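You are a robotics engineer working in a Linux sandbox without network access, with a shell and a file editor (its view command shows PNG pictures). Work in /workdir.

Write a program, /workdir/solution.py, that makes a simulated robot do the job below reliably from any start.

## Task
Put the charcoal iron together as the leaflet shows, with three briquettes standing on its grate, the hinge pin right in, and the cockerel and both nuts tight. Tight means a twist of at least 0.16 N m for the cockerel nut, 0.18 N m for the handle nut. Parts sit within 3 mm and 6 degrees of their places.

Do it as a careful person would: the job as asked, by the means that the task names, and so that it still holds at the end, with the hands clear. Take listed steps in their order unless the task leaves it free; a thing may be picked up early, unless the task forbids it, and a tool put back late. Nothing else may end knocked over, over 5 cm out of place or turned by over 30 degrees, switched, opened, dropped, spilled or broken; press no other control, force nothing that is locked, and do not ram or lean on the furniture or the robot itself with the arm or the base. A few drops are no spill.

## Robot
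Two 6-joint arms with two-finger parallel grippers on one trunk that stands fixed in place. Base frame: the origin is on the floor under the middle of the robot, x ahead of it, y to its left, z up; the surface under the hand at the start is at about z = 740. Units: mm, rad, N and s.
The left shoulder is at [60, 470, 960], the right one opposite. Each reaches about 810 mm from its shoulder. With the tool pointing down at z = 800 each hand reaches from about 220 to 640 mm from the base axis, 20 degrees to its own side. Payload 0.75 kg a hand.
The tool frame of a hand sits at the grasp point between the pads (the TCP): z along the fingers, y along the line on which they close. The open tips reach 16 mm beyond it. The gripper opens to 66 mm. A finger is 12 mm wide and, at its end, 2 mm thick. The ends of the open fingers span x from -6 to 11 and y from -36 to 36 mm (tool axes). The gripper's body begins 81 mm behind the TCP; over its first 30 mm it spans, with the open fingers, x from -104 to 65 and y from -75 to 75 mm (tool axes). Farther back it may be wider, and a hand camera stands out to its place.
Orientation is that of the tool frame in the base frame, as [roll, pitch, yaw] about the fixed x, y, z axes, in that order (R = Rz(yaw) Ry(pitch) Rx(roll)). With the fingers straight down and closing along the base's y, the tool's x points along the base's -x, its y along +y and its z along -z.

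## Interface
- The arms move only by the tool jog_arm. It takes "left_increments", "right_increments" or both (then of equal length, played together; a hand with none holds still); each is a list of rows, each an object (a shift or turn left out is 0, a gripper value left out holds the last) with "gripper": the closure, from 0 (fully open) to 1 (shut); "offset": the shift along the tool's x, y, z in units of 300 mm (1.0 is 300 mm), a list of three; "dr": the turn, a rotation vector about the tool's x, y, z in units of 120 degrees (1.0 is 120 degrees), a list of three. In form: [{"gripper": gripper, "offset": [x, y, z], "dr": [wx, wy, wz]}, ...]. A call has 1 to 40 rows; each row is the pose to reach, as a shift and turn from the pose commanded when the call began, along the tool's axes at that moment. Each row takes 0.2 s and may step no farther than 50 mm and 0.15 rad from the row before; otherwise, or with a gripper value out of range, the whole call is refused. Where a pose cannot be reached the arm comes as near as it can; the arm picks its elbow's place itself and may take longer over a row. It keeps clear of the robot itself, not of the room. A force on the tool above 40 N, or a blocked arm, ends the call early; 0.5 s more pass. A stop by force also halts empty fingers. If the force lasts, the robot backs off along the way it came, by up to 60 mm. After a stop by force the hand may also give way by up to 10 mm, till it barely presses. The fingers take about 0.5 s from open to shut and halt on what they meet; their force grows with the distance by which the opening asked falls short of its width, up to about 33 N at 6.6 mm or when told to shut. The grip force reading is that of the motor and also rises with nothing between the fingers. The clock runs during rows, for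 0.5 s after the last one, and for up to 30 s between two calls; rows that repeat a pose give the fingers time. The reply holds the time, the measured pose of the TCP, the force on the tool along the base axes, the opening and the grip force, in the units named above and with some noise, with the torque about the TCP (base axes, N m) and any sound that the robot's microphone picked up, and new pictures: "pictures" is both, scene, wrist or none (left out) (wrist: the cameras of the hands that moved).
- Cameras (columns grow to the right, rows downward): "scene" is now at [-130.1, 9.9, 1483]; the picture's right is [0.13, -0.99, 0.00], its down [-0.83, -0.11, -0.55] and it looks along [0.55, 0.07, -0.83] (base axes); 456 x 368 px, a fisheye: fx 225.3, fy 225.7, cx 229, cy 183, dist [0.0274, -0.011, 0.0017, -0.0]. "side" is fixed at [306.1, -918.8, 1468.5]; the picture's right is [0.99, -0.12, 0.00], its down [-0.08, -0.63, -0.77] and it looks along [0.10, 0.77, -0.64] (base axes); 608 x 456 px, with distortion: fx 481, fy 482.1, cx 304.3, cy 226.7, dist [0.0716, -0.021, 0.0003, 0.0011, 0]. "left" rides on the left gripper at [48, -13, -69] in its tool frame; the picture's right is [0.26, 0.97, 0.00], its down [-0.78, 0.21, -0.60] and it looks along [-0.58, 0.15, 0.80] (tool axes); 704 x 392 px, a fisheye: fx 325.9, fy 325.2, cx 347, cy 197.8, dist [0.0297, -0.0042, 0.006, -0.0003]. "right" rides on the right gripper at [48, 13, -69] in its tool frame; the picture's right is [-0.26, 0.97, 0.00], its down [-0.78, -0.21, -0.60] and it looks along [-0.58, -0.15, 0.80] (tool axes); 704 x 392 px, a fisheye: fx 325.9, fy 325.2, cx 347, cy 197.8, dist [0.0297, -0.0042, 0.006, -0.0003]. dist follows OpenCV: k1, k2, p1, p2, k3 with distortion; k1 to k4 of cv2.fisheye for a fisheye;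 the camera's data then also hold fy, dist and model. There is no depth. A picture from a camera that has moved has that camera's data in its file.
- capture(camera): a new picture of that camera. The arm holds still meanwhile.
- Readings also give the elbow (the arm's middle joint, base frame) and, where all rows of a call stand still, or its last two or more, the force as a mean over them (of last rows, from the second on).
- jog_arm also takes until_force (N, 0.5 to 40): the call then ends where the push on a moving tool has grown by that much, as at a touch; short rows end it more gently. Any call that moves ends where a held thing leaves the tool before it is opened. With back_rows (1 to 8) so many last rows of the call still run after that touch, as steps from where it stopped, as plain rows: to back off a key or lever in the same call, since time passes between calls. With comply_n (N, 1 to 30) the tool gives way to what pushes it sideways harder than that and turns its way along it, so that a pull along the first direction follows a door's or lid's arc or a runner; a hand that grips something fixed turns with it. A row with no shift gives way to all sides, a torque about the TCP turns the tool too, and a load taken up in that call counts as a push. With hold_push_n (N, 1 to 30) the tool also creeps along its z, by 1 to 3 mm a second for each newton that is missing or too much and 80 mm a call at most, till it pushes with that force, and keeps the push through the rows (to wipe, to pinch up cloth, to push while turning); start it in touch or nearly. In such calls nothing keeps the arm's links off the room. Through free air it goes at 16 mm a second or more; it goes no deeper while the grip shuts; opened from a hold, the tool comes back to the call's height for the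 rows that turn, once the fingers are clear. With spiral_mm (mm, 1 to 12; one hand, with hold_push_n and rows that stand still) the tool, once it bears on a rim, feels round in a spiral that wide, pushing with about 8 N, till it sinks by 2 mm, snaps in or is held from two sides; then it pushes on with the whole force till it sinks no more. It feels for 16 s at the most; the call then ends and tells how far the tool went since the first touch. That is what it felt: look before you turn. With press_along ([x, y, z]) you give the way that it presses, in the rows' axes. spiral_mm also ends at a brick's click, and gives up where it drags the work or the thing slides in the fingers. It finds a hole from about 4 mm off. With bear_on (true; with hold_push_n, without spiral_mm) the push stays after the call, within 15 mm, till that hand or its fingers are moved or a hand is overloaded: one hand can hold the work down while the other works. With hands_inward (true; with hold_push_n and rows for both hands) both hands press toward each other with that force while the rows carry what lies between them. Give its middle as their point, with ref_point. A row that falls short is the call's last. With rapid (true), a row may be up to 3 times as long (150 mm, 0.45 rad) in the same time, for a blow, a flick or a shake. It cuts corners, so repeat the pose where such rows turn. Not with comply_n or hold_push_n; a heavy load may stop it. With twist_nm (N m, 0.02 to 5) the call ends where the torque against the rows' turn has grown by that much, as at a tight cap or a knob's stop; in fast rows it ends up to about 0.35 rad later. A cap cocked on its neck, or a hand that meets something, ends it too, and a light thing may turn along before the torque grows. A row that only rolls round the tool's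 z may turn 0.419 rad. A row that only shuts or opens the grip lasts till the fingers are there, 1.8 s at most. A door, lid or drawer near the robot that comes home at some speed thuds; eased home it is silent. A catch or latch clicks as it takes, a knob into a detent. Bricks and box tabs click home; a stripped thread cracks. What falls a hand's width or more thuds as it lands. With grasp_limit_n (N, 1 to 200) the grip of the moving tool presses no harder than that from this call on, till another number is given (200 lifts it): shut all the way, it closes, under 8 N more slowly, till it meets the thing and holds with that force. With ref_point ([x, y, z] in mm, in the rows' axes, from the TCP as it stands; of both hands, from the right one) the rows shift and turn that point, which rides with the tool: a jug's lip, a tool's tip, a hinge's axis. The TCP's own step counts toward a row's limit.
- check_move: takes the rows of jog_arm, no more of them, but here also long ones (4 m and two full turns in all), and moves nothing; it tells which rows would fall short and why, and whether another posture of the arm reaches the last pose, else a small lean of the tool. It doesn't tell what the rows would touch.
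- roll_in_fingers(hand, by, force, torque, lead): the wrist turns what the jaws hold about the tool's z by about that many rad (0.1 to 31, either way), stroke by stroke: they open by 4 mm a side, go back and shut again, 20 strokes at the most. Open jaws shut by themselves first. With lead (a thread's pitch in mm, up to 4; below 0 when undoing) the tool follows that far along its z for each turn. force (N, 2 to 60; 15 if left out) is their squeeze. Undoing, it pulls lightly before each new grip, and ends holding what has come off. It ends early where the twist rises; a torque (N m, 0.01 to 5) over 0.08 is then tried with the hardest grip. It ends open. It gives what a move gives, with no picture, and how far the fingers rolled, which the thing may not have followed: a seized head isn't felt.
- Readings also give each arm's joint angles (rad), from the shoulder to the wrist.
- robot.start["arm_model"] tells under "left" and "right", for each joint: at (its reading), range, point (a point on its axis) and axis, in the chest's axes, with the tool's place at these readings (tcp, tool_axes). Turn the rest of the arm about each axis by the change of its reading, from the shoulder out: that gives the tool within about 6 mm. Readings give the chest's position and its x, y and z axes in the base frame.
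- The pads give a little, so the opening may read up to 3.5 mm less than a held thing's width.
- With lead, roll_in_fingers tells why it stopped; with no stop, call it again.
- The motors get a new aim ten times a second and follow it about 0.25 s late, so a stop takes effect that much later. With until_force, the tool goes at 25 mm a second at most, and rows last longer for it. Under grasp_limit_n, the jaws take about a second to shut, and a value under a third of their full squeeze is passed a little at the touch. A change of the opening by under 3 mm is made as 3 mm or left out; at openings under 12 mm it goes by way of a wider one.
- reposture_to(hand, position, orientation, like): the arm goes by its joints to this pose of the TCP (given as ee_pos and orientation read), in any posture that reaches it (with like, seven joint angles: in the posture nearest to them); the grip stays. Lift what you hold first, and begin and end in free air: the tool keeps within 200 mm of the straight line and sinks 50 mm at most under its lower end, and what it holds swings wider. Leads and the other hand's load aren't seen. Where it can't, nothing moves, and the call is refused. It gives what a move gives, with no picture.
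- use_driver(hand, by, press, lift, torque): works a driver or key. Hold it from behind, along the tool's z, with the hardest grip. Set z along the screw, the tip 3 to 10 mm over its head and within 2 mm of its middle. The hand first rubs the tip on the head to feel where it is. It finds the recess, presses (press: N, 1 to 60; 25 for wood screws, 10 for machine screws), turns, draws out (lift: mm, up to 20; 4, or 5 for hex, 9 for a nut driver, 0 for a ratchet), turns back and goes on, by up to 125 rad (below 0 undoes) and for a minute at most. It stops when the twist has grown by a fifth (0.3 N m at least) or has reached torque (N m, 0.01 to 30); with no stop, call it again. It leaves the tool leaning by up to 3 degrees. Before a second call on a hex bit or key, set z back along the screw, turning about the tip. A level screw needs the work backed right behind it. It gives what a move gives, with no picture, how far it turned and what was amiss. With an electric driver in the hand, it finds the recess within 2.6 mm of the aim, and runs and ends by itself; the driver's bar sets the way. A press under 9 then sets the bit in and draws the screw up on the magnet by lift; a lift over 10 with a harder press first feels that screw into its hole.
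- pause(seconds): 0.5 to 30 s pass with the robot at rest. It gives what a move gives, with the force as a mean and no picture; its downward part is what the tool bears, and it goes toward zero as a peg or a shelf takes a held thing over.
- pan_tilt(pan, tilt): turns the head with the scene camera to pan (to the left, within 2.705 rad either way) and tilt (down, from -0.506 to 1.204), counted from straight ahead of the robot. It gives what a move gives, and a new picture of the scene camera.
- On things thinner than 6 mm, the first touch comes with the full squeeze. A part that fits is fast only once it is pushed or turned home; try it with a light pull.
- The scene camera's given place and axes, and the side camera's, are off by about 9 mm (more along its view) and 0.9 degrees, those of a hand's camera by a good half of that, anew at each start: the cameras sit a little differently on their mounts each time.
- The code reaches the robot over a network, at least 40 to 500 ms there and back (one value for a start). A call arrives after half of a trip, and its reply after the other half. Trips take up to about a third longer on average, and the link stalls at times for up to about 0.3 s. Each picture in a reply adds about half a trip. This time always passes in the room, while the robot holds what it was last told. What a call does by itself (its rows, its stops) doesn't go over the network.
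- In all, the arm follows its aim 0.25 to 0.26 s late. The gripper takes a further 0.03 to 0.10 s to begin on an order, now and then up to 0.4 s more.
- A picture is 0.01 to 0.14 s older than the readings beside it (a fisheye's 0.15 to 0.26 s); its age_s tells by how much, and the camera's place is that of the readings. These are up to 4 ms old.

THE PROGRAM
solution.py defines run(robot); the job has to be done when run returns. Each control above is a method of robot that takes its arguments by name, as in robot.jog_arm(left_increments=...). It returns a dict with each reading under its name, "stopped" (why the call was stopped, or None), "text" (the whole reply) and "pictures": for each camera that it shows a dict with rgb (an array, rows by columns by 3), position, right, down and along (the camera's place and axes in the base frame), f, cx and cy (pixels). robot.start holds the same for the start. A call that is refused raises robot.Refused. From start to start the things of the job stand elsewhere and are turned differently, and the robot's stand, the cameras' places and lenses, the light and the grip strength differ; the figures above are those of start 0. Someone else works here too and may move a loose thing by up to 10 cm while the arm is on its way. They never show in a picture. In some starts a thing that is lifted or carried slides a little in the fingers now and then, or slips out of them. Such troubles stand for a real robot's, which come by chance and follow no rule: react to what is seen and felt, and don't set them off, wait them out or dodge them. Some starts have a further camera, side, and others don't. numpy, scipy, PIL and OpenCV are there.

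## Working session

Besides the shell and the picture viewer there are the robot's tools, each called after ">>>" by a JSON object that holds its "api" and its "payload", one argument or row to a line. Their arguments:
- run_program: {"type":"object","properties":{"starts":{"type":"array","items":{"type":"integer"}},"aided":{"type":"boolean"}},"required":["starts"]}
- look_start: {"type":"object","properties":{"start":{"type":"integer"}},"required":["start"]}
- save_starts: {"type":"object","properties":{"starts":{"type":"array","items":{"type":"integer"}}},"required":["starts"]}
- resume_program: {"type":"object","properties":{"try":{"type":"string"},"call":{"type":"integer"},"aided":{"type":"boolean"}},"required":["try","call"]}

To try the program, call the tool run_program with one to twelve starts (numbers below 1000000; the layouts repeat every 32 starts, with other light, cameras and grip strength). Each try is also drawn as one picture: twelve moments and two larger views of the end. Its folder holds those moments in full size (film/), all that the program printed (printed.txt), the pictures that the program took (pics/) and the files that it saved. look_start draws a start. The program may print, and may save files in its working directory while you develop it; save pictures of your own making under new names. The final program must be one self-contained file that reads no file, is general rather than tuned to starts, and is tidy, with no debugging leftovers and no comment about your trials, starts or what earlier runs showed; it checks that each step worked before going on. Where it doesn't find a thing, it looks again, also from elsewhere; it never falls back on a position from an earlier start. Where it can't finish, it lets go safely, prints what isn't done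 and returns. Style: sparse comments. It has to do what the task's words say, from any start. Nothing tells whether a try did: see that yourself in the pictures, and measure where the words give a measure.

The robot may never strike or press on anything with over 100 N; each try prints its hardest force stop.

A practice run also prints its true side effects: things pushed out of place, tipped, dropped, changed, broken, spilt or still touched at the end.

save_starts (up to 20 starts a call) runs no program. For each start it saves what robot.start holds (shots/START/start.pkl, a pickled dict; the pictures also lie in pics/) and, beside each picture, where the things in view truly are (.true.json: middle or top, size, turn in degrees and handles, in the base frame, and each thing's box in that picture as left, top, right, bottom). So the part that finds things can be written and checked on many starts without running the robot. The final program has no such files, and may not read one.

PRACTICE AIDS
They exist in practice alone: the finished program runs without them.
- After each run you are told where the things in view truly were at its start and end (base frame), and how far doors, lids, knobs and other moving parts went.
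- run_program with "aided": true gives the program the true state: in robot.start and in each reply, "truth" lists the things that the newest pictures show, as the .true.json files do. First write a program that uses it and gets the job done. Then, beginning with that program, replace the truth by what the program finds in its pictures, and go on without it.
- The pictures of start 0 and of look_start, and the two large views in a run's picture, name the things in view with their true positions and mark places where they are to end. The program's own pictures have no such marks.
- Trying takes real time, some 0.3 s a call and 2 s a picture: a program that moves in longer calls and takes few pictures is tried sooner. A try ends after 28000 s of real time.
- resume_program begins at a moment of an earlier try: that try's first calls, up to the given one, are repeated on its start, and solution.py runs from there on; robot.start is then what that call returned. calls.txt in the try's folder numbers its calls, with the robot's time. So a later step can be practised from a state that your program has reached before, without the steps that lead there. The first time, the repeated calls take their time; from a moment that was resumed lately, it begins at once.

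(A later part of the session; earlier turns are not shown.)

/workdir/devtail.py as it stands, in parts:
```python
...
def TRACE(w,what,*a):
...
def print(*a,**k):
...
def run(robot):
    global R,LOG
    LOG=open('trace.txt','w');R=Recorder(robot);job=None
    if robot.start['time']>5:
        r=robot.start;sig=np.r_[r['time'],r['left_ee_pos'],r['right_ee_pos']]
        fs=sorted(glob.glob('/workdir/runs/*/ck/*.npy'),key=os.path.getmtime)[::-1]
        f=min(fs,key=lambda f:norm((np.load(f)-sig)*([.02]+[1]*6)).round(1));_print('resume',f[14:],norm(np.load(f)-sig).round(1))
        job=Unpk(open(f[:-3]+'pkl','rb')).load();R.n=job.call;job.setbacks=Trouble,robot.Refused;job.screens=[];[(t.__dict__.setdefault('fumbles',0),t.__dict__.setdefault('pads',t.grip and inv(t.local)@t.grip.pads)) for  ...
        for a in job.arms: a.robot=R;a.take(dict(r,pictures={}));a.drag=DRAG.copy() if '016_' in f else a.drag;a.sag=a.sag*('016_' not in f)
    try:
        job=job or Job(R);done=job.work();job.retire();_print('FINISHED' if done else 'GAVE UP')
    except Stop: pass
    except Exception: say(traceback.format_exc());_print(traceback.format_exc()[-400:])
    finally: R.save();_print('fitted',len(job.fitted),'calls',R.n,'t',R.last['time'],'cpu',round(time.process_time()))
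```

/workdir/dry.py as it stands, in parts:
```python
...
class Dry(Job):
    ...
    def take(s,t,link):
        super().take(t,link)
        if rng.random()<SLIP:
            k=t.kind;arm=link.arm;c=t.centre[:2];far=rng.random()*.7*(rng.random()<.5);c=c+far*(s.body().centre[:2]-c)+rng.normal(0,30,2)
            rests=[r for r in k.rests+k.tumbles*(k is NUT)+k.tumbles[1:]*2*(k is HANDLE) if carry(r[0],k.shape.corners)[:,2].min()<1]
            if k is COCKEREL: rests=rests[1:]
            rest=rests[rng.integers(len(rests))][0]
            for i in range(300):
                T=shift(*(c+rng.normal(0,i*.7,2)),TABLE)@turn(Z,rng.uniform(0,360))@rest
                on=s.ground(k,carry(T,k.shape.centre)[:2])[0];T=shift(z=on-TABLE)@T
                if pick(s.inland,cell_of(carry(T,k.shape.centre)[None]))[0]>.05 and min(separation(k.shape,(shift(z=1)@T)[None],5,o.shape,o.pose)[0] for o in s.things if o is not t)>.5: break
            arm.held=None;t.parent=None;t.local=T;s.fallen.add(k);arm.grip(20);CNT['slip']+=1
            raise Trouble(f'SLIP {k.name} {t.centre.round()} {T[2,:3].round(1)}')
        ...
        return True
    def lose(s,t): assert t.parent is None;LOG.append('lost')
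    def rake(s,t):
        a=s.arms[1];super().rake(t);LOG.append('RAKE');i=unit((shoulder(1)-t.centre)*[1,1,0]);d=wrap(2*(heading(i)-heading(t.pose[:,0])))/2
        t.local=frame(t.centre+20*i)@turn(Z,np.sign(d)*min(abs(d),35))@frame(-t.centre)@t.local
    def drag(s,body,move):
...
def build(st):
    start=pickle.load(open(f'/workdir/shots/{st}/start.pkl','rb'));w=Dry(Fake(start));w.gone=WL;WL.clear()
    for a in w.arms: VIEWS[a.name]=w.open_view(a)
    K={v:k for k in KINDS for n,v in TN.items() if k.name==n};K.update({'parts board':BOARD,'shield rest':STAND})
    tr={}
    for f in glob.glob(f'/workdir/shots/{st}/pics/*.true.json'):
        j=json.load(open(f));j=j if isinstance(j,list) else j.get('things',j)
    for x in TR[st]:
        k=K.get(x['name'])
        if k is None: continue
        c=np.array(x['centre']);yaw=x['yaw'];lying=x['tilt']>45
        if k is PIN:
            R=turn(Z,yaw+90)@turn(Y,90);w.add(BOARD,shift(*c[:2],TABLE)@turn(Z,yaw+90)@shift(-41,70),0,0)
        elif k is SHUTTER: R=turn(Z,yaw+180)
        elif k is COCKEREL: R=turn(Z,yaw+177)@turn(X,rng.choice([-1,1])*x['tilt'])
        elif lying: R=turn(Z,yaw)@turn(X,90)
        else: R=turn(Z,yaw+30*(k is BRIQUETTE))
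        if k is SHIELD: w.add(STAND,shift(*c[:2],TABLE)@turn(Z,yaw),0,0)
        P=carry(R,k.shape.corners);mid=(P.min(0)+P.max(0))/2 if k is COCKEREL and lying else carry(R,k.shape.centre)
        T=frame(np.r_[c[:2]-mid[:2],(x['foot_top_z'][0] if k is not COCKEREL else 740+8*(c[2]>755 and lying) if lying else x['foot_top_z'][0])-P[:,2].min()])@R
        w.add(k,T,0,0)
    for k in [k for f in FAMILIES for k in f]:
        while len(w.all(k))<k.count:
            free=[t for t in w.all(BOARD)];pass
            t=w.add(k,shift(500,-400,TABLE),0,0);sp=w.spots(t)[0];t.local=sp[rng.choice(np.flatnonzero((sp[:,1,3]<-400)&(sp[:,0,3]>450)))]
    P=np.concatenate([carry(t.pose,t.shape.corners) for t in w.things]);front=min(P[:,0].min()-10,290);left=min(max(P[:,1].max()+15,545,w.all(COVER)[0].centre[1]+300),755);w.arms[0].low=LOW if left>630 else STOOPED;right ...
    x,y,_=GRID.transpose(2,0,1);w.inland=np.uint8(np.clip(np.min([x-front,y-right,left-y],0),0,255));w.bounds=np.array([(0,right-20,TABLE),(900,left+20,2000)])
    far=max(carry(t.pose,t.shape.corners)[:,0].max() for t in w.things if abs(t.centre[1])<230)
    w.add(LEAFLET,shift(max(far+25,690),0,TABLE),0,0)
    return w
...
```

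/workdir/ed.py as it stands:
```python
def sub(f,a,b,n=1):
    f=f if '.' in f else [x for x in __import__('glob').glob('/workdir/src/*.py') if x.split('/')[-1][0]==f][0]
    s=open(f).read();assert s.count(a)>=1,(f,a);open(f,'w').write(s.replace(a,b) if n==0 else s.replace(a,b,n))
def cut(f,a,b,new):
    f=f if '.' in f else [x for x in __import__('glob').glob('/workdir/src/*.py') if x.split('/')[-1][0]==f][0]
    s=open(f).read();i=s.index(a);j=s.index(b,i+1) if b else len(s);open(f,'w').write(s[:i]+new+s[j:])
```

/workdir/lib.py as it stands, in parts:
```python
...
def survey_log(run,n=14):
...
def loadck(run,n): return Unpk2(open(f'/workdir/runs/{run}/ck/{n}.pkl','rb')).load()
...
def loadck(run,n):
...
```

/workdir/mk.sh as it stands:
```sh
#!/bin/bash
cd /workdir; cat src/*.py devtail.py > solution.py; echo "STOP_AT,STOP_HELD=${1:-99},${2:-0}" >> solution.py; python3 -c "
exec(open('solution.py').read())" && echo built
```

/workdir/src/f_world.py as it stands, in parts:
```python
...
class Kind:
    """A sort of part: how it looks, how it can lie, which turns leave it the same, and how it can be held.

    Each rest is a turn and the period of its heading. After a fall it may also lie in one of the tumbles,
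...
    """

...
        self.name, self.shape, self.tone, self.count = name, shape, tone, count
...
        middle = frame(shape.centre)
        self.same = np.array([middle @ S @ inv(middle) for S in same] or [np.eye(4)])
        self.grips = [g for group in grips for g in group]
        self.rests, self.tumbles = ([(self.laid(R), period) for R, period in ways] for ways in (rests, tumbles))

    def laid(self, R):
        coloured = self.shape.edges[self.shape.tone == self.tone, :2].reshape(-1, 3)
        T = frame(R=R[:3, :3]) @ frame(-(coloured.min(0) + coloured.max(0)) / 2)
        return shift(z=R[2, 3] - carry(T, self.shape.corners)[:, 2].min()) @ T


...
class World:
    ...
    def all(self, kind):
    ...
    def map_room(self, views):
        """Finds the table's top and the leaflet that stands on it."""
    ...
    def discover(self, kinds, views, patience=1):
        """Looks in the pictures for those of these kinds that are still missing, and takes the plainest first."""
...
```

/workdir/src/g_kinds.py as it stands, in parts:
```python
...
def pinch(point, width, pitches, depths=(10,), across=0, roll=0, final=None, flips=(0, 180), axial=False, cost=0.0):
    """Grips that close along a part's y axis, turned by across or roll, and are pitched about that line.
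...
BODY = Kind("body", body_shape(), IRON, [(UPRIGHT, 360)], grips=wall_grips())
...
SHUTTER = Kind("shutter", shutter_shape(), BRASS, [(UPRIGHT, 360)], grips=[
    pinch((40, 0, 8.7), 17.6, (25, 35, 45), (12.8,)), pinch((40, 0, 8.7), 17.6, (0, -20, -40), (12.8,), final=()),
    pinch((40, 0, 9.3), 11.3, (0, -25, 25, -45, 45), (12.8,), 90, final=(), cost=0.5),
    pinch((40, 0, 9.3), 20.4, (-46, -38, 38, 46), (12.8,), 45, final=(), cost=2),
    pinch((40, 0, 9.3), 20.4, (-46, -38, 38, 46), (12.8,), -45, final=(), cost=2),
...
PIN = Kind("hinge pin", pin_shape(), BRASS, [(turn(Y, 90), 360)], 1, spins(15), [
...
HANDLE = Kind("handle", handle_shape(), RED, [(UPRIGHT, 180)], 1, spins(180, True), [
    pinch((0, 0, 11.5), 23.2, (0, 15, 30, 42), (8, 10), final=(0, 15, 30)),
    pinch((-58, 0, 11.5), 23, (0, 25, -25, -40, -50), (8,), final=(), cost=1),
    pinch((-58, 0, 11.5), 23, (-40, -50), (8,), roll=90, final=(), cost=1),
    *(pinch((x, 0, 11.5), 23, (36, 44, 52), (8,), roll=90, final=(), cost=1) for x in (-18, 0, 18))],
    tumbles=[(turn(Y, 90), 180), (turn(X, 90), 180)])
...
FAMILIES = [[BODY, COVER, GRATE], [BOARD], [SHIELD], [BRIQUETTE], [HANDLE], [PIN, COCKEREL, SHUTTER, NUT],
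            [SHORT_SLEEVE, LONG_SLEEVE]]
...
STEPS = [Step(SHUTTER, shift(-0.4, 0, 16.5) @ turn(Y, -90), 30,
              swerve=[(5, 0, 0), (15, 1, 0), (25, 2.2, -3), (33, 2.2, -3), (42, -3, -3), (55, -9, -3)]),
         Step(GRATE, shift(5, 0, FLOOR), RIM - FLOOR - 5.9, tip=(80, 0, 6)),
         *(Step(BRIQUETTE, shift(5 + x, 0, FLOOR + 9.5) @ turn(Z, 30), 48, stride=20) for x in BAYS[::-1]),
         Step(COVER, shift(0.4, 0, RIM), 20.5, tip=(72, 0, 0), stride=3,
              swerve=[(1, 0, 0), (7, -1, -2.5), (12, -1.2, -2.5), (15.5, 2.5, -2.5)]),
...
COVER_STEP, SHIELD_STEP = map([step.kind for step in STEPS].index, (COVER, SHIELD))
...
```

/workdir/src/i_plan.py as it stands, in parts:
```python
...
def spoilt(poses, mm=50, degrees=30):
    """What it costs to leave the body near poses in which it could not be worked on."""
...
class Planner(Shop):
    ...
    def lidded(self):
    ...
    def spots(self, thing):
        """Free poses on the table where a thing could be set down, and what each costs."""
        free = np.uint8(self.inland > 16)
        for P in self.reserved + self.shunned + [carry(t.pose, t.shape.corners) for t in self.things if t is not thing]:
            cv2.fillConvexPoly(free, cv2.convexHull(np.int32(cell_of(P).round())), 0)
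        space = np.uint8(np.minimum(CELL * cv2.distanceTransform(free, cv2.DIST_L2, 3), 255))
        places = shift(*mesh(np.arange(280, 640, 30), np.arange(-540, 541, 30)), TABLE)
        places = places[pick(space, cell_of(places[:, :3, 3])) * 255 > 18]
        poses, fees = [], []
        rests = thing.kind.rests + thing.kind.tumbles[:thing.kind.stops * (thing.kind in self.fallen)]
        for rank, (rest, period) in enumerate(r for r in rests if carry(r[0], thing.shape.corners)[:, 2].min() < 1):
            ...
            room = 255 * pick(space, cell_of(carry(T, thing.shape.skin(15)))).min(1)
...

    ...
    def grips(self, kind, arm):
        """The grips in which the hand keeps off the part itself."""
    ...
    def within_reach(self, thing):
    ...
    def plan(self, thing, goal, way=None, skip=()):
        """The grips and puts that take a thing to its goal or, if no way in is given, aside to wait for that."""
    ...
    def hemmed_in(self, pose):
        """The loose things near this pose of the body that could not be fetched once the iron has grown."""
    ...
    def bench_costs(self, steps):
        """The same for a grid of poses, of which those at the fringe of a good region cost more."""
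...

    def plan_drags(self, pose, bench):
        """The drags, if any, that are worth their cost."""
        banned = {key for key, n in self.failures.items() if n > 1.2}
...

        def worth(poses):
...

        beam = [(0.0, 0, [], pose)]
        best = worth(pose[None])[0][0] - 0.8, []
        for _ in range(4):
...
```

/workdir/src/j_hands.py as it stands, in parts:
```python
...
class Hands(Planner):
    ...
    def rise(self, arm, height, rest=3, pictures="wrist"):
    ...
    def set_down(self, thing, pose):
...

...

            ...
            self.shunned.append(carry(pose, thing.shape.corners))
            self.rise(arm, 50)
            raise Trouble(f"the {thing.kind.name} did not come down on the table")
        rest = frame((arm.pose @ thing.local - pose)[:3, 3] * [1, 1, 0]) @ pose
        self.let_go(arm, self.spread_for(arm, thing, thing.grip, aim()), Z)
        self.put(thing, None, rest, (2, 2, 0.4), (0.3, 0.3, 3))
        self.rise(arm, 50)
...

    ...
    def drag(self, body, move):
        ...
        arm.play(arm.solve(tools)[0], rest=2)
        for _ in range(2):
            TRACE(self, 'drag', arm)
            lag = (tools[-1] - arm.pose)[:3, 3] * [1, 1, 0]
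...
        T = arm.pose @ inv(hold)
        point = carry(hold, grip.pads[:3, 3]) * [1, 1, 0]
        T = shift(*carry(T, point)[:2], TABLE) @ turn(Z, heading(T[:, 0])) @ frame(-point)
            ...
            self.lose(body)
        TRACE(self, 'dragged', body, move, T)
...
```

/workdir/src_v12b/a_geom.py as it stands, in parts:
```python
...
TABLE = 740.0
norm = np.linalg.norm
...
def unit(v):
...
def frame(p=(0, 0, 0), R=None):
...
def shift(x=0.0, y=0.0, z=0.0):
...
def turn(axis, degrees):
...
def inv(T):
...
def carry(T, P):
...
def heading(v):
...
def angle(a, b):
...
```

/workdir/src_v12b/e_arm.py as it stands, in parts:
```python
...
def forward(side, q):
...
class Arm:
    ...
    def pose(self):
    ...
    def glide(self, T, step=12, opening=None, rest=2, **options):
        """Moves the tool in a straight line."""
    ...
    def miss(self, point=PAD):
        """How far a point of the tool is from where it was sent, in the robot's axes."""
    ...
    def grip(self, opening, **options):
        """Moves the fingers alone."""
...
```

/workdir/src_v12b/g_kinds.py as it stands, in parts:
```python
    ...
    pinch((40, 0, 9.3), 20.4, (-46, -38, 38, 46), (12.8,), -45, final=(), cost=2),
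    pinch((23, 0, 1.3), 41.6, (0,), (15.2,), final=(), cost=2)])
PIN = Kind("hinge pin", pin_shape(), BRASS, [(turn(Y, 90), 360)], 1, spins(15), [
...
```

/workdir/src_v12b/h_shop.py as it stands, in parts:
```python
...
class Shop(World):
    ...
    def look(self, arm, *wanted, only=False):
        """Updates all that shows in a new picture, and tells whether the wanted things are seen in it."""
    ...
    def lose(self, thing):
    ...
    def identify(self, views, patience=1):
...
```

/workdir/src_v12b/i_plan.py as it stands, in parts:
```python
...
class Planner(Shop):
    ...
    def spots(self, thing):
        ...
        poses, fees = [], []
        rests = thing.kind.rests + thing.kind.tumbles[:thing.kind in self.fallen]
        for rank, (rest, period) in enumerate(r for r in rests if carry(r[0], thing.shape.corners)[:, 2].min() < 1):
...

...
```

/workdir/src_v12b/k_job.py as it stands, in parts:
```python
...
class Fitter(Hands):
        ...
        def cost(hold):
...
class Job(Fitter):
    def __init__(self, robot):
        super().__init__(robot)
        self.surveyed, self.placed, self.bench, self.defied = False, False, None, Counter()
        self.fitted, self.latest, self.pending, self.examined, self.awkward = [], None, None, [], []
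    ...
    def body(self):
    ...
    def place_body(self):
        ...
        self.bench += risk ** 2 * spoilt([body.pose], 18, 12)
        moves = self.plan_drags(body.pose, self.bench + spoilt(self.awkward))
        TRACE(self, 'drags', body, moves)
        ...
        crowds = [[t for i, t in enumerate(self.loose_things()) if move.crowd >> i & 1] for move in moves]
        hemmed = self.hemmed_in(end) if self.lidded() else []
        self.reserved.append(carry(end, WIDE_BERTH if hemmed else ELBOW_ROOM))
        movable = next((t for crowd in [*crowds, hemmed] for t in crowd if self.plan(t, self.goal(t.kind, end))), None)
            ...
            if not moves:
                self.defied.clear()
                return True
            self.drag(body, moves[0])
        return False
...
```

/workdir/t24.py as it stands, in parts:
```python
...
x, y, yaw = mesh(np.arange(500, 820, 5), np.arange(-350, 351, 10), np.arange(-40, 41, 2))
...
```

```bash
cd /workdir; cp -r src src_v12b; python3 - <<'E'
from ed import *
sub('f','''    Each rest is a turn and the period of its heading. After a fall it may also lie in one of the tumbles,
    the first of which is a stop on the way to setting it upright.
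    """

    def __init__(self, name, shape, tone, rests, count=1, same=(), grips=(), squeeze=40, weight=0.0, tumbles=()):
        self.name, self.shape, self.tone, self.count = name, shape, tone, count
        self.squeeze, self.weight = squeeze, weight
''','''    Each rest is a turn and the period of its heading. After a fall it may also lie in one of the tumbles,
    of which the first so many serve as stops on the way to setting it upright.
    """

    def __init__(self, name, shape, tone, rests, count=1, same=(), grips=(), squeeze=40, weight=0.0, tumbles=(), stops=1):
        self.name, self.shape, self.tone, self.count = name, shape, tone, count
        self.squeeze, self.weight, self.stops = squeeze, weight, stops
''')
sub('i','thing.kind.tumbles[:thing.kind in self.fallen]','thing.kind.tumbles[:thing.kind.stops * (thing.kind in self.fallen)]')
sub('g','''    pinch((23, 0, 1.3), 41.6, (0,), (15.2,), final=(), cost=2)])''','''    pinch((23, 0, 1.3), 41.6, (0,), (15.2,), final=(), cost=2),
    pinch((37, 0, 1.3), 41.6, (112, 118, 124, 140, 164, 190, 205), (10.5,), final=())],
    tumbles=[(turn(Y, -164), 360), (turn(Y, -73), 360)], stops=2)  # from the second it topples onto its back''')
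sub('j','''        self.rise(arm, 50)
        if not self.look(arm, thing):
            self.lose(thing)

    def rake''','''        self.rise(arm, 50)
        if thing.kind is SHUTTER and abs(rest[2, 2]) < 0.5 or not self.look(arm, thing):
            self.lose(thing)

    def rake''')
sub('j','''        for _ in range(2):
            TRACE(self, 'drag', arm)
            lag = (tools[-1] - arm.pose)[:3, 3] * [1, 1, 0]
            if not arm.halted and 5 < norm(lag) and norm(arm.miss() + lag) < 75:
                arm.glide(frame(lag) @ forward(arm.side, arm.goal), 7)
''','''        for _ in range(2):
            TRACE(self, 'drag', arm)
            lag = (tools[-1] - arm.pose)[:3, 3] * [1, 1, 0]
            more = min(norm(lag), 72 - norm(arm.miss()))
            if not arm.halted and more > 5:
                arm.glide(frame(more * unit(lag)) @ forward(arm.side, arm.goal), 7)
''')
sub('j','''        TRACE(self, 'dragged', body, move, T)
        self.failures[arm, grip] -= 0.7''','''        TRACE(self, 'dragged', body, move, T)
        self.failures[arm, grip] -= 0.7 * (norm(arm.pose[:3, 3] - start) > 8)''')
E
grep -n "def miss" -A6 src/e_arm.py; cat src/e_arm.py | sed -n 95,260p
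```

```text
220:    def miss(self, point=PAD):
221-        """How far a point of the tool is from where it was sent, in the robot's axes."""
222-        return (forward(self.side, self.goal) @ point - self.pose @ point)[:3, 3]
223-
224-    def tune(self):
225-        """Learns the joints' sag and drag from where the last move, a free one, has ended."""
226-        moved = self.sense != 0
        self.gap, self.force = float(value("finger_gap")), value("wrist_force")
        return reply

    @property
    def joints(self):
        return self.read + self.offsets

    @property
    def pose(self):
        return forward(self.side, self.joints)

    @property
    def elbow(self):
        return np.array(self.reply[self.name + "_elbow"])

    @property
    def weight(self):
        return self.held.kind.weight if self.held else 0.0

    @property
    def emptied(self):
        """Whether the fingers have lost what they held."""
        return bool(self.held) and self.gap < min(self.width - 3, 3)

    @property
    def wrist(self):
        """The roll that the tool was last sent to, in degrees."""
        return self.side * self.goal[5] / DEG

    @property
    def goal(self):
        """The joints that the arm was last sent to."""
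        return self.target + self.offsets

    def jacobian(self, q):
        return untwist(inv(forward(self.side, q)) @ forward(self.side, q + 1e-5 * np.eye(6))).T / 1e-5

    def solve(self, T, weight=0.0):
        q, slack = inverse(self.side, T, weight)
        return q, np.minimum(slack, np.minimum(q - self.offsets - self.low, HIGH - q + self.offsets).min(-1))

    def lags(self, q):
        """How far the soft joints come to rest from their aims: by weight and, either way, by friction."""
        reach = norm((carry(forward(self.side, q), -110 * Z) - shoulder(self.side))[..., :2], axis=-1)
        elbow = UPPER_ARM * np.sin(q[..., 1] + CRANK)
        own = np.stack([reach + 0.8 * elbow, reach - elbow], -1) @ np.eye(6)[1:3] * DEG / 600
        load = np.stack([reach, reach - elbow], -1) @ np.eye(6)[1:3] * self.weight * DEG / 400
        return self.sag + own + load, self.drag + abs(own + 0.3 * load) * [0, 0.5, 0.25, 0, 0, 0]

    def play(self, path, opening=None, rest=0, pictures="none", **options):
        """Runs through a path of joints, aiming past them by their lag, and lets the arm rest for some rows."""
        aims, place, targets = [self.aim], self.read, np.asarray(path) - self.offsets
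        self.sense = np.zeros(6)
        for self.target, sag, drag in zip(targets, *self.lags(targets)):
            moving = abs(self.target - place) > 0.04 * DEG
            self.sense = np.where(moving, np.sign(self.target - place), self.sense)
            place = np.where(moving, self.target, place)
            aim = np.where(self.sense != 0, self.target - sag + self.sense * drag, aims[-1])
            aim = np.clip(aim, LOW - 0.05 * np.eye(6)[4], HIGH)
            move = untwist(inv(forward(self.side, aims[-1])) @ forward(self.side, aim))
            aims += list(np.linspace(aims[-1], aim, int(max(norm(move[:3]) / 46, norm(move[3:]) / 0.112)) + 2)[1:])
        while len(aims) > 1:
            T, self.aim, aims = forward(self.side, aims[:23]), aims[:23][-1], aims[22:]
            last = len(aims) < 2
            self.send(inv(T[0]) @ T[1:], opening, rest * last, pictures=pictures if last else "none", **options)
            if self.halted:
                break

    def send(self, moves, opening=None, rest=0, **options):
        rows = [{"offset": (s[:3] / 300).tolist(), "dr": (s[3:] / (120 * DEG)).tolist()} for s in untwist(moves)]
        rows += rows[-1:] * rest
        if opening is not None:
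            self.opening = opening
            rows = [dict(row, gripper=1 - opening / OPEN) for row in rows]
        self.jog(rows, **options)

    def jog(self, rows, **options):
        reply = self.take(self.robot.jog_arm(**{self.name + "_increments": rows}, **options))
        self.halted = bool(reply["stopped"]) or "out of reach" in reply["text"]
        if self.halted:
            self.lose_step()

    def lose_step(self):
        """A call that ends early leaves the commanded pose known only roughly."""
        self.target, self.aim, self.in_step = self.read, self.read - self.lags(self.read)[0], False

    def regain_step(self):
        if self.in_step:
            return
        self.aim = np.clip(self.read - self.lags(self.read)[0], LOW + 0.02, HIGH - 0.02)
        T = forward(self.side, self.aim)
        self.take(self.robot.reposture_to(
            hand=self.name, position=T[:3, 3].tolist(), like=np.insert(self.aim, 2, 0).tolist(),
            orientation=Rotation.from_matrix(T[:3, :3]).as_euler("xyz").tolist()))
        self.target, self.in_step = self.read, True

    def unlearn(self):
        """The sag changes with the posture and the load."""
        self.sag = np.zeros(6)
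        self.doubt[:6] = self.doubt[:, :6] = 0
        self.doubt[:6, :6] = np.diag((np.array([0.1, 0.3, 0.35, 0.2, 0.3, 0.2]) * DEG) ** 2)

    def between(self, a, b, step, straight=False):
        """Joints on the way from a to b, near enough to one another to be rows."""
        T = forward(self.side, a + np.outer(np.linspace(0, 1, 11), b - a))
        moves = untwist(inv(T[:-1]) @ T[1:])
        t = eased(int(14 * max(norm(moves[:, :3], axis=1).max() / step, norm(moves[:, 3:], axis=1).max() / 0.105)) + 1)
        if straight and abs(b - a).max() < 1:
            return inverse(self.side, blend(T[0], T[-1], t))[0]
        return a + np.outer(t, b - a)

    def glide(self, T, step=12, opening=None, rest=2, **options):
        """Moves the tool in a straight line."""
        start = forward(self.side, self.goal)
        move = untwist(inv(start) @ T)
        n = int(max(norm(move[:3]) / step, norm(move[3:]) / 0.08)) + 1
        self.play(self.solve(blend(start, T, np.arange(1, n + 1) / n))[0], opening, rest, **options)

    def roll(self, degrees, pace=23, rest=2, **options):
        """Turns the last joint alone, by so many degrees a row."""
        n = int(abs(degrees) / pace) + 1
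        change = self.side * degrees * DEG * np.eye(6)[5]
        self.aim, self.target = self.aim + change, self.target + change
        self.send(turn(Z, degrees * np.arange(1, n + 1) / n), rest=rest, **options)

    def miss(self, point=PAD):
        """How far a point of the tool is from where it was sent, in the robot's axes."""
        return (forward(self.side, self.goal) @ point - self.pose @ point)[:3, 3]

    def tune(self):
        """Learns the joints' sag and drag from where the last move, a free one, has ended."""
        moved = self.sense != 0
        J = self.jacobian(self.joints)
        back = np.linalg.inv(J)
        noise = back @ spread(0.3, 0.08) @ back.T + np.eye(6) * (0.04 * DEG) ** 2
        H = np.c_[np.eye(6), -np.diag(self.sense)][moved]
        self.doubt[:6, :6] += 0.3 * noise + np.diag((np.array([0, 0.03, 0.03, 0, 0, 0]) * DEG) ** 2)
        gain = np.linalg.solve(H @ self.doubt @ H.T + noise[moved][:, moved], H @ self.doubt).T
        change = gain @ (self.read - self.target)[moved]
        self.sag, self.drag = self.sag + change[:6], np.maximum(self.drag + change[6:], 0)
        self.doubt -= gain @ H @ self.doubt
        self.sense = np.zeros(6)

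    def grip(self, opening, **options):
        """Moves the fingers alone."""
        self.opening = opening
        self.jog([{"gripper": 1 - opening / OPEN}], **options)
```

```bash
cd /workdir; python3 - <<'E'
from ed import *
sub('j','''        self.failures[arm, grip] -= 0.7 * (norm(arm.pose[:3, 3] - start) > 8)''','''        self.failures[arm, grip] -= 0.7 * moved''')
sub('j','''        T = arm.pose @ inv(hold)
''','''        T, moved = arm.pose @ inv(hold), norm((arm.pose - tools[0])[:2, 3]) > 8
''')
sub('i','''    def plan_drags(self, pose, bench):
        """The drags, if any, that are worth their cost."""''','''    def plan_drags(self, pose, bench, reluctance):
        """The drags, if any, that are worth their cost and the reluctance."""''')
sub('i','worth(pose[None])[0][0] - 0.8, []','worth(pose[None])[0][0] - reluctance, []')
sub('k','moves = self.plan_drags(body.pose, self.bench + spoilt(self.awkward))','moves = self.plan_drags(body.pose, self.bench + spoilt(self.awkward), 0.8 + max(self.hauls - 4, 0))')
sub('k','self.surveyed, self.placed, self.bench, self.defied = False, False, None, Counter()','self.surveyed, self.placed, self.bench, self.hauls, self.defied = False, False, None, 0, Counter()')
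sub('k','''        hemmed = self.hemmed_in(end) if self.lidded() else []
''','''        blocked = self.hemmed_in(end) if self.lidded() else []
        hemmed = [t for t in blocked if self.within_reach(t)]
        for thing in blocked:
            if thing.kind is HANDLE and thing not in hemmed and self.defied[thing] < 2:
                self.defied[thing] += 1
                (self.examine if self.defied[thing] < 2 else self.rake)(thing)
                return False
''')
sub('k','''                self.defied.clear()
                return True
            self.drag(body, moves[0])''','''                self.hauls, self.defied = 0, Counter()
                return True
            self.hauls += 1
            self.drag(body, moves[0])''')
sub('dry.py',"        c=np.array(x['centre']);","        c=np.array(x['centre'])+[float(os.environ.get('HS',0))*(k is HANDLE),0,0];")
sub('dry.py',"k.tumbles[1:]*2*(k is HANDLE)","k.tumbles[1:]*2*(k is HANDLE)+k.tumbles[:1]*9*(k is SHUTTER)")
sub('dry.py',"    def lose(s,t): assert t.parent is None;LOG.append('lost')","""    def lose(s,t):
        assert t.parent is None;LOG.append('lost')
        if t.kind is SHUTTER: t.local=shift(*t.pose[:2,3],TABLE)@turn(Z,heading(t.pose[:,1])-90)
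""")
sub('devtail.py',"job.screens=[];","job.screens=[];job.__dict__.setdefault('hauls',0);")
E
cat > t35.py <<'E'
exec(open('/workdir/lib.py').read())
k=SHUTTER
for T,_ in k.tumbles: print(carry(T,k.shape.corners)[:,2].round(1), T[:3,0], T[:3,2])
w=loadck('038_start214',153);w.hauls=0
t=w.all(SHUTTER)[0];b=w.all(BODY)[0];st=STEPS[0];goal=b.pose@st.seat;way=b.pose@st.way@inv(goal)
print(w.fallen and [k.name for k in w.fallen],len(w.grips(k,w.arms[0])),len(k.grips))
for xy in [(515,-75),(480,-200),(420,150),(560,120)]:
  for yaw in range(0,360,45):
    t.local=shift(*xy,TABLE)@turn(Z,yaw)@k.tumbles[0][0];t0=time.time()
    ch=w.plan(t,goal,way)
    print(xy,yaw,' '.join(f"{l.arm.name[0]}{angle((l.pose@l.grip.T)[:3,2],-Z):.0f}/{l.pose[2,2]:.1f}" for l in ch) if ch else None,f'{time.time()-t0:.1f}')
E
export OMP_NUM_THREADS=1; (HS=7 python3 dry.py 19 0 v > d0.txt 2>&1 &) ; python3 t35.py; sleep 20; cat d0.txt
```

```text
[ 2.6  3.3 15.2 15.2  3.3  2.6  0.1  0.8 12.7 12.7  0.8  0.1  9.5 12.6 12.6  9.5  0.   3.1  3.1  0. ] [-0.96  0.    0.28] [-0.28  0.   -0.96]
[ 0.   2.5 44.  44.   2.5  0.   0.8  3.2 44.8 44.8  3.2  0.8 33.6 44.4 44.4 33.6 36.5 47.3 47.3 36.5] [0.29 0.   0.96] [-0.96  0.    0.29]
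['shutter'] 54 54
(515, -75) 0 r24/-1.0 r24/-1.0 r40/-1.0 r51/0.3 r28/0.3 r45/-0.0 1.0
(515, -75) 45 r52/-1.0 r39/0.3 r28/0.3 r45/-0.0 0.3
(515, -75) 90 r40/-1.0 r51/0.3 r28/0.3 r45/-0.0 0.8
(515, -75) 135 None 0.3
(515, -75) 180 r26/-1.0 r26/-1.0 r40/-1.0 r51/0.3 r28/0.3 r45/-0.0 1.0
(515, -75) 225 r26/-1.0 r26/-1.0 r40/-1.0 r51/0.3 r28/0.3 r45/-0.0 1.0
(515, -75) 270 r26/-1.0 r26/-1.0 r40/-1.0 r51/0.3 r28/0.3 r45/-0.0 0.7
(515, -75) 315 None 0.3
(480, -200) 0 r46/-1.0 r45/0.3 r28/0.3 r45/-0.0 0.9
(480, -200) 45 r46/-1.0 r45/0.3 r28/0.3 r45/-0.0 1.0
(480, -200) 90 r40/-1.0 r51/0.3 r28/0.3 r45/-0.0 1.1
(480, -200) 135 r24/-1.0 r67/0.3 r28/0.3 r45/-0.0 0.7
(480, -200) 180 r24/-1.0 r67/0.3 r28/0.3 r45/-0.0 0.7
(480, -200) 225 r0/-1.0 r0/-1.0 r40/-1.0 r51/0.3 r28/0.3 r45/-0.0 0.8
(480, -200) 270 r24/-1.0 r67/0.3 r28/0.3 r45/-0.0 0.7
(480, -200) 315 r26/-1.0 r26/-1.0 r40/-1.0 r51/0.3 r28/0.3 r45/-0.0 0.7
(420, 150) 0 None 0.4
(420, 150) 45 None 0.4
(420, 150) 90 None 0.3
(420, 150) 135 None 0.3
(420, 150) 180 None 0.3
(420, 150) 225 None 0.4
(420, 150) 270 None 0.4
(420, 150) 315 None 0.2
(560, 120) 0 l46/-1.0 l45/0.3 r28/0.3 r45/-0.0 0.9
(560, 120) 45 None 0.2
(560, 120) 90 None 0.3
(560, 120) 135 l26/-1.0 l26/-1.0 r40/-1.0 r51/0.3 r28/0.3 r45/-0.0 3.5
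(560, 120) 180 None 0.3
(560, 120) 225 None 0.2
(560, 120) 270 l46/-1.0 l45/0.3 r28/0.3 r45/-0.0 0.8
(560, 120) 315 l0/-1.0 l0/-1.0 l52/-1.0 l39/0.3 r28/0.3 r45/-0.0 2.9
```

```bash
cd /workdir; sleep 15; cat d0.txt | cut -c1-1500
```

```text
19 OK sim1185 calls498 cpu69 {'put lid': 1, 'drag': 5, 'put shutter': 1, 'watch': 1, 'put cockerel': 2} [('hin', 144, 46)]
    lid:l0 l0 | lid:l0 l0 | D456,71,17 | D413,81,-20 | D404,81,-22 | shutt:r0 r0 l45 l45 | shutt:r0 r0 l45 l45 | shutt:l45 l45 | shutt:l45 l45 | grate:l0 l0 | grate:l0 l0 | briqu:l0 l0 | briqu:l0 l0 | briqu:l0 l0 | briqu:l0 l0 | briqu:l0 l0 | briqu:l0 l0 | lid:l0 l0 | lid:l0 l0 | lost | RAKE | D383,-25,-24 | D391,-67,-24 | hinge:r0 r15 | hinge:r0 r15 | cocke:r3 r0 r40 r60 r0 r0 | cocke:r3 r0 r40 r60 r0 r0 | cocke:r40 r60 r0 r0 | cocke:r40 r60 r0 r0 | cocke:r0 r0 | cocke:r0 r0 | short:r15 r15 | short:r15 r15 | short:r15 r15 | short:r15 r15 | shiel:r15 r15 | shiel:r15 r15 | long :r15 r15 | long :r15 r15 | long :r0 r0 | long :r0 r0 | handl:NONE | !!no way was found to bring the handle to its seat | handl:r30 r30 | handl:r30 r30 | nut:r0 r0 | nut:r0 r0 | nut:r0 r0 | nut:r0 r0
```

```bash
cd /workdir; for r in runs/03[3-8]_*; do echo $r $(stat -c '%y' $r/ck/0.pkl $r/trace.txt $r/film.png 2>/dev/null | cut -c12-19) $(tail -1 $r/printed.txt | cut -c1-60); done; nproc
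```

```text
runs/033_start192 20:56:44 22:04:48 00:00:00 fitted 16 calls 916 t 2234.8 cpu 246
runs/033_start193 20:56:42 21:54:40 00:00:00 fitted 16 calls 801 t 1908.9 cpu 186
runs/033_start194 20:56:43 22:10:55 00:00:00 fitted 16 calls 980 t 2511.2 cpu 263
runs/033_start195 20:56:43 22:06:19 00:00:00 fitted 16 calls 908 t 2359.2 cpu 201
runs/034_start197 22:32:32 23:31:11 00:00:00 fitted 16 calls 798 t 1853.7 cpu 174
runs/034_start199 22:32:28 23:32:51 00:00:00 fitted 16 calls 766 t 1988.8 cpu 185
runs/034_start200 22:32:28 00:17:06 00:00:00 fitted 15 calls 1310 t 4285.1 cpu 295
runs/034_start202 22:32:28 23:56:53 00:00:00 fitted 16 calls 1169 t 2803.1 cpu 273
runs/035_start28
runs/036_start203 00:52:12 01:09:18 00:00:00 fitted 0 calls 182 t 776.8 cpu 106
runs/036_start205 00:52:10 01:58:48 00:00:00 fitted 16 calls 988 t 2446.1 cpu 225
runs/036_start206 00:52:11 01:51:39 00:00:00 fitted 16 calls 903 t 2203.2 cpu 208
runs/036_start208 00:52:13 01:46:46 00:00:00 fitted 16 calls 840 t 1948.5 cpu 188
runs/037_start241 02:09:37 02:13:29 00:00:00 fitted 0 calls 22 t 87.7 cpu 45
runs/037_start243 02:09:01 02:12:28 00:00:00 fitted 0 calls 23 t 87.7 cpu 37
runs/037_start245 02:10:31 02:13:45 00:00:00 fitted 0 calls 23 t 88.4 cpu 42
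runs/037_start246 02:09:03 02:15:11 00:00:00 fitted 0 calls 46 t 203.4 cpu 55
runs/037_start248 02:09:39 02:15:29 00:00:00 fitted 0 calls 43 t 205.3 cpu 54
runs/037_start249 02:09:43 02:13:44 00:00:00 fitted 0 calls 23 t 88.4 cpu 55
runs/037_start250 02:09:01 02:12:51 00:00:00 fitted 0 calls 24 t 79.1 cpu 49
runs/037_start253 02:09:02 02:12:14 00:00:00 fitted 0 calls 23 t 77.7 cpu 38
runs/038_start209 02:22:06 03:23:39 00:00:00 fitted 16 calls 846 t 2297.6 cpu 198
runs/038_start211 02:22:08 03:23:14 00:00:00 fitted 6 calls 938 t 2281.5 cpu 372
runs/038_start213 02:22:44 03:14:09 00:00:00 fitted 16 calls 812 t 1890.6 cpu 174
runs/038_start214 02:22:08 02:37:41 00:00:00 fitted 0 calls 235 t 702.9 cpu 117
2
```

```bash
cd /workdir; for r in runs/03[3-8]_*; do [ -d $r/ck ] || continue; n=$(ls $r/ck | grep pkl | sed 's/.pkl//' | sort -n | sed -n 2p); echo $r $n $(( $(stat -c %Y $r/ck/$n.pkl) - $(stat -c %Y $r/ck/0.pkl) ))s $(grep -m2 "== CK" $r/trace.txt | tail -1); done; cat speed.py | head -20; free -g | head -2
```

```text
runs/033_start192 22 202s 22 82s == CK 0 cpu50
runs/033_start193 23 187s 23 84s == CK 0 cpu44
runs/033_start194 44 328s 44 197s == CK 0 cpu55
runs/033_start195 24 208s 24 90s == CK 0 cpu49
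runs/034_start197 23 237s 23 78s == CK 0 cpu51
runs/034_start199 43 396s 43 199s == CK 0 cpu52
runs/034_start200 22 242s 22 87s == CK 0 cpu45
runs/034_start202 23 228s 23 77s == CK 0 cpu48
runs/036_start203 43 330s 43 192s == CK 0 cpu67
runs/036_start205 24 192s 24 84s == CK 0 cpu44
runs/036_start206 42 315s 42 191s == CK 0 cpu55
runs/036_start208 22 166s 22 79s == CK 0 cpu32
runs/037_start241 22 232s 22 88s == CK 0 cpu45
runs/037_start243 23 207s 23 88s == CK 0 cpu37
runs/037_start245 23 194s 23 88s == CK 0 cpu42
runs/037_start246 46 368s 46 203s == CK 0 cpu55
runs/037_start248 43 350s 43 205s == CK 0 cpu54
runs/037_start249 23 241s 23 88s == CK 0 cpu55
runs/037_start250 24 230s 24 79s == CK 0 cpu49
runs/037_start253 23 192s 23 78s == CK 0 cpu38
runs/038_start209 22 164s 22 89s == CK 0 cpu42
runs/038_start211 23 181s 23 78s == CK 0 cpu56
runs/038_start213 23 165s 23 84s == CK 0 cpu42
runs/038_start214 22 189s 22 82s == CK 0 cpu57
import sys,os,glob
run='runs/'+sys.argv[1]
T={}
for l in open(run+'/calls.txt'):
    p=l.split()
    try:T[int(p[0])]=float(p[1])
    except: pass
fs=sorted((int(os.path.basename(f)[:-4]),os.path.getmtime(f)) for f in glob.glob(run+'/ck/*.npy'))
for (a,s),(b,t) in zip(fs,fs[1:]):
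    if a in T and b>a: print(f"{a}-{b} sim {T[b]-T[a]:.0f} real {t-s:.0f} ratio {(t-s)/(T[b]-T[a]):.2f}")
               total        used        free      shared  buff/cache   available
Mem:               3           0           3           0           0           3
```

```bash
cd /workdir; cat > t36.py <<'E'
exec(open('/workdir/lib.py').read())
import resource
m=lambda s:print(s,resource.getrusage(0).ru_maxrss//1024,'MB',round(time.process_time()))
m('import')
w,V=survey_log('038_start214',14);m('views')
print({k:(v.nbytes//1000,v.dtype) for k,v in V[0].__dict__.items() if isinstance(v,np.ndarray) and v.nbytes>1e4},{k:[(x.nbytes//1000,x.dtype) for x in (v.values() if isinstance(v,dict) else v) if isinstance(x,np.ndarray)] for k,v in V[0].__dict__.items() if isinstance(v,(list,dict,tuple))})
for f in FAMILIES[:2]: w.discover(f,V)
w.map_room(V);m('room');w.identify(V);m('ident')
b=w.bench_costs(STEPS[COVER_STEP+1:]);m('bench');w.plan_drags(w.all(BODY)[0].pose,b,.8);m('drags')
E
OMP_NUM_THREADS=1 python3 t36.py; cat /sys/fs/cgroup/memory.max /sys/fs/cgroup/memory.peak /sys/fs/cgroup/cpu.max 2>/dev/null; free -m; cat src/d_view.py | head -90
```

```text
import 88 MB 0
views 231 MB 2
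{'rgb': (827, dtype('uint8')), 'free': (275, dtype('uint8')), 'coarse': (413, dtype('float64')), 'light': (275, dtype('uint8')), 'like': (1931, dtype('uint8'))} {'slope': [(1655, dtype('int16')), (1655, dtype('int16'))], 'tint': [], 'seen': []}
room 460 MB 30
ident 460 MB 49
bench 460 MB 54
drags 460 MB 57
               total        used        free      shared  buff/cache   available
Mem:            3984         388        3469          13         387        3596
Swap:              0           0           0


# Pictures

def camera_pose(picture):
    axes = np.array([picture["right"], picture["down"], picture["along"]]).T
    return frame(picture["position"], Rotation.from_matrix(axes).as_matrix())


def soft(x):
    return 1 / (1 + np.exp(-np.clip(x, -30, 30)))


def pick(image, uv):
    """An image's values at any array of pixel positions."""
    flat = np.float32(uv).reshape(-1, 2)
    n = len(flat)
    flat = np.concatenate([flat, np.zeros((-n % 256 + 256, 2), np.float32)]).reshape(-1, 256, 2)
    out = cv2.remap(image, flat, None, cv2.INTER_LINEAR, borderMode=cv2.BORDER_REPLICATE)
    return out.reshape(-1, *image.shape[2:])[:n].reshape(uv.shape[:-1] + image.shape[2:]) / np.float32(255)


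def backdrop(image, mask, default):
    """The smooth level of an image where the mask is set, spread over the rest."""
    pair = cv2.resize(np.float32(np.dstack([image * mask, mask])), None, fx=0.125, fy=0.125, interpolation=cv2.INTER_AREA)
    pair = cv2.GaussianBlur(pair, (0, 0), 3) + 0.1 * cv2.GaussianBlur(pair, (0, 0), 10)
    return cv2.resize((pair[..., 0] + 0.002 * default) / (pair[..., 1] + 0.002), image.shape[::-1])


class View:
    """A fisheye picture, with maps of its edges and of how much each pixel looks like each material."""

    def __init__(self, picture, tint=None):
        self.f = np.array([picture["f"], picture["fy"]])
        self.c = np.array([picture["cx"], picture["cy"]])
        self.k = np.array(picture["dist"])
        self.rgb = picture["rgb"]
        self.size = np.array(self.rgb.shape[1::-1])
        pixels = np.dstack(np.indices(self.rgb.shape[:2])[::-1])
        self.free = np.uint8(255) * (norm((pixels - self.c) / self.f, axis=2) < 1.04)
        self.coarse = self.rays(pixels[1::4, 1::4] + 0.5).reshape(-1, 3)

        rgb = cv2.GaussianBlur(np.float32(self.rgb), (0, 0), 0.85) + 4
        self.slope = [np.int16(cv2.Sobel(rgb, cv2.CV_32F, *d, ksize=1) * 127.5) for d in ((1, 0), (0, 1))]
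        light = rgb.mean(2)
        u, v = np.log(rgb[..., 0] / rgb[..., 1]), np.log(rgb[..., 1] / rgb[..., 2])
        if tint is None:
            table = (light > 110) & (u > -0.03) & (u < 0.2) & (v > 0.13) & (v < 0.36)
            tint = (np.median(u[table]), np.median(v[table])) if table.sum() > 500 else (0.1, 0.22)
        self.tint = tint
        u, v = u - tint[0], v - tint[1]
        table = (light > 80) & (abs(u) < 0.06) & (abs(v + 0.02) < 0.08)
        light = light / (np.median(light[table]) if table.sum() > 500 else 180)
        table &= light > 0.7
        u, v = u - backdrop(u, table, 0), v - backdrop(v, table, 0)
        wood = soft((u - 0.11) / 0.025) * soft((0.2 - v + u) / 0.05) * soft((v - u + 0.16) / 0.04)
        light = light / backdrop(light, table | ((wood > 0.5) & (light > 0.6)), 1)
        lit = soft((light - 0.16) / 0.03)
        brass, red = soft((v - u - 0.2) / 0.05), soft((u - 0.38 - 0.3 * np.maximum(v - 0.3, 0)) / 0.05)
        self.light = np.uint8(255 * np.minimum(light, 1))
        self.like = np.uint8(255 * np.array([
            soft((0.66 - light) / 0.05) * soft((0.17 - v) / 0.04) * soft((0.2 - u) / 0.04) * soft((u + 0.2) / 0.03),
            np.maximum(soft((-0.07 - v) / 0.018), soft((0.72 - light) / 0.04) * (1 - brass) * (1 - red)),
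            brass * lit, red * lit, wood * soft((light - 0.33) / 0.05),
            soft((0.08 - abs(u)) / 0.015) * soft((0.09 - abs(v - 0.02)) / 0.015) * soft((light - 0.5) / 0.05),
            soft((0.62 - light / cv2.morphologyEx(light, cv2.MORPH_CLOSE, np.ones((9, 9)))) / 0.06)]))

    def project(self, P):
        r = np.hypot(P[..., 0], P[..., 1]) + 1e-9
        a = np.minimum(np.arctan2(r, P[..., 2]), 1.7)
        s, k = a * a, self.k
        bent = a * (1 + s * (k[0] + s * (k[1] + s * (k[2] + s * k[3]))))
        return self.c + self.f * P[..., :2] * (bent / r)[..., None]

    def rays(self, uv):
        m = (np.asarray(uv, float) - self.c) / self.f
        bent = norm(m, axis=-1) + 1e-9
        a, k = bent, self.k
        for _ in range(6):
            s = a * a
            a = bent / (1 + s * (k[0] + s * (k[1] + s * (k[2] + s * k[3]))))
        return np.concatenate([m * (np.sin(a) / bent)[..., None], np.cos(a)[..., None]], -1)

    def shows(self, uv, border=4):
        inside = ((uv > border) & (uv < self.size - 1 - border)).all(-1)
        return inside & (pick(self.free, uv) > 0.9)

    def edges_of(self, shape, T, others=(), pitch=4.0):
        """The visible edge points of a shape at T; T and the other things are in the camera's frame."""
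        e = shape.seen_edges(inv(T)[:3, 3], pitch / self.f[0])
```

>>> {"api": "resume_program", "payload": {
  "try": "038_start214",
  "call": 142
}}

```text
start 214: the program ran to its end; ended at 445 s after 0 calls; force stops 0; side effects: none; picture: runs/039_start214/film.png
truly, at the start (base frame, mm): charcoal iron body middle [525.0, -66.0, 787.0], turned -91.0 degrees; air shutter middle [687.0, -326.0, 746.0], turned -150.0 degrees; fire grate middle [464.0, 212.0, 768.0], turned -89.0 degrees; charcoal briquette middle [713.0, 290.0, 762.0], turned -98.0 degrees; charcoal briquette middle [583.0, 288.0, 762.0], turned 62.0 degrees; charcoal briquette middle [578.0, 97.0, 762.0], turned -32.0 degrees; iron lid middle [324.0, 258.0, 792.0], turned -96.0 degrees; hinge pin middle [411.0, -389.0, 756.0], turned -91.0 degrees; heat shield middle [561.0, -305.0, 759.0], turned -106.0 degrees; wooden handle middle [388.0, -39.0, 752.0], turned 145.0 degrees; short sleeve middle [654.0, -137.0, 750.0], turned -150.0 degrees; long sleeve middle [262.0, -288.0, 747.0], turned -91.0 degrees; short sleeve middle [439.0, -147.0, 750.0], turned -121.0 degrees; long sleeve middle [477.0, -343.0, 747.0], turned -90.0 degrees; cockerel nut middle [337.0, -496.0, 749.0], turned 56.0 degrees; handle nut middle [481.0, -553.0, 747.0], turned 88.0 degrees
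truly, at the end (base frame, mm): charcoal iron body middle [355.0, 76.0, 787.0], turned 86.0 degrees; air shutter middle [510.0, -78.0, 743.0], turned -162.0 degrees; fire grate middle [464.0, 212.0, 768.0], turned -89.0 degrees; charcoal briquette middle [713.0, 290.0, 762.0], turned -98.0 degrees; charcoal briquette middle [583.0, 288.0, 762.0], turned 62.0 degrees; charcoal briquette middle [578.0, 97.0, 762.0], turned -32.0 degrees; iron lid middle [333.0, 391.0, 792.0], turned 91.0 degrees; hinge pin middle [411.0, -389.0, 756.0], turned -91.0 degrees; heat shield middle [561.0, -305.0, 759.0], turned -106.0 degrees; wooden handle middle [484.0, 395.0, 752.0], turned -30.0 degrees; short sleeve middle [654.0, -137.0, 750.0], turned -150.0 degrees; long sleeve middle [262.0, -288.0, 747.0], turned -91.0 degrees; short sleeve middle [490.0, -266.0, 750.0], turned -130.0 degrees; long sleeve middle [477.0, -343.0, 747.0], turned -90.0 degrees; cockerel nut middle [337.0, -496.0, 749.0], turned 56.0 degrees; handle nut middle [481.0, -553.0, 747.0], turned 88.0 degrees
resume 038_start214/ck/142.npy 0.3
^^^^^^^^^^^^^^^^^^^^^^^^^^^^^^^^^^
  File "solution.py", line 1548, in glance
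    T = next(self.outlooks(arm, np.r_[point[:2], TABLE], distance, views, slant), None)
  File "solution.py", line 1537, in outlooks
    cost += 0.6 * np.exp(-norm(q - view.read, axis=1) ** 2 / 0.5) * (view.arm is arm)
                                   ^^^^^^^^^
AttributeError: 'NoneType' object has no attribute 'read'

fitted 0 calls 142 t 445.1 cpu 1
```

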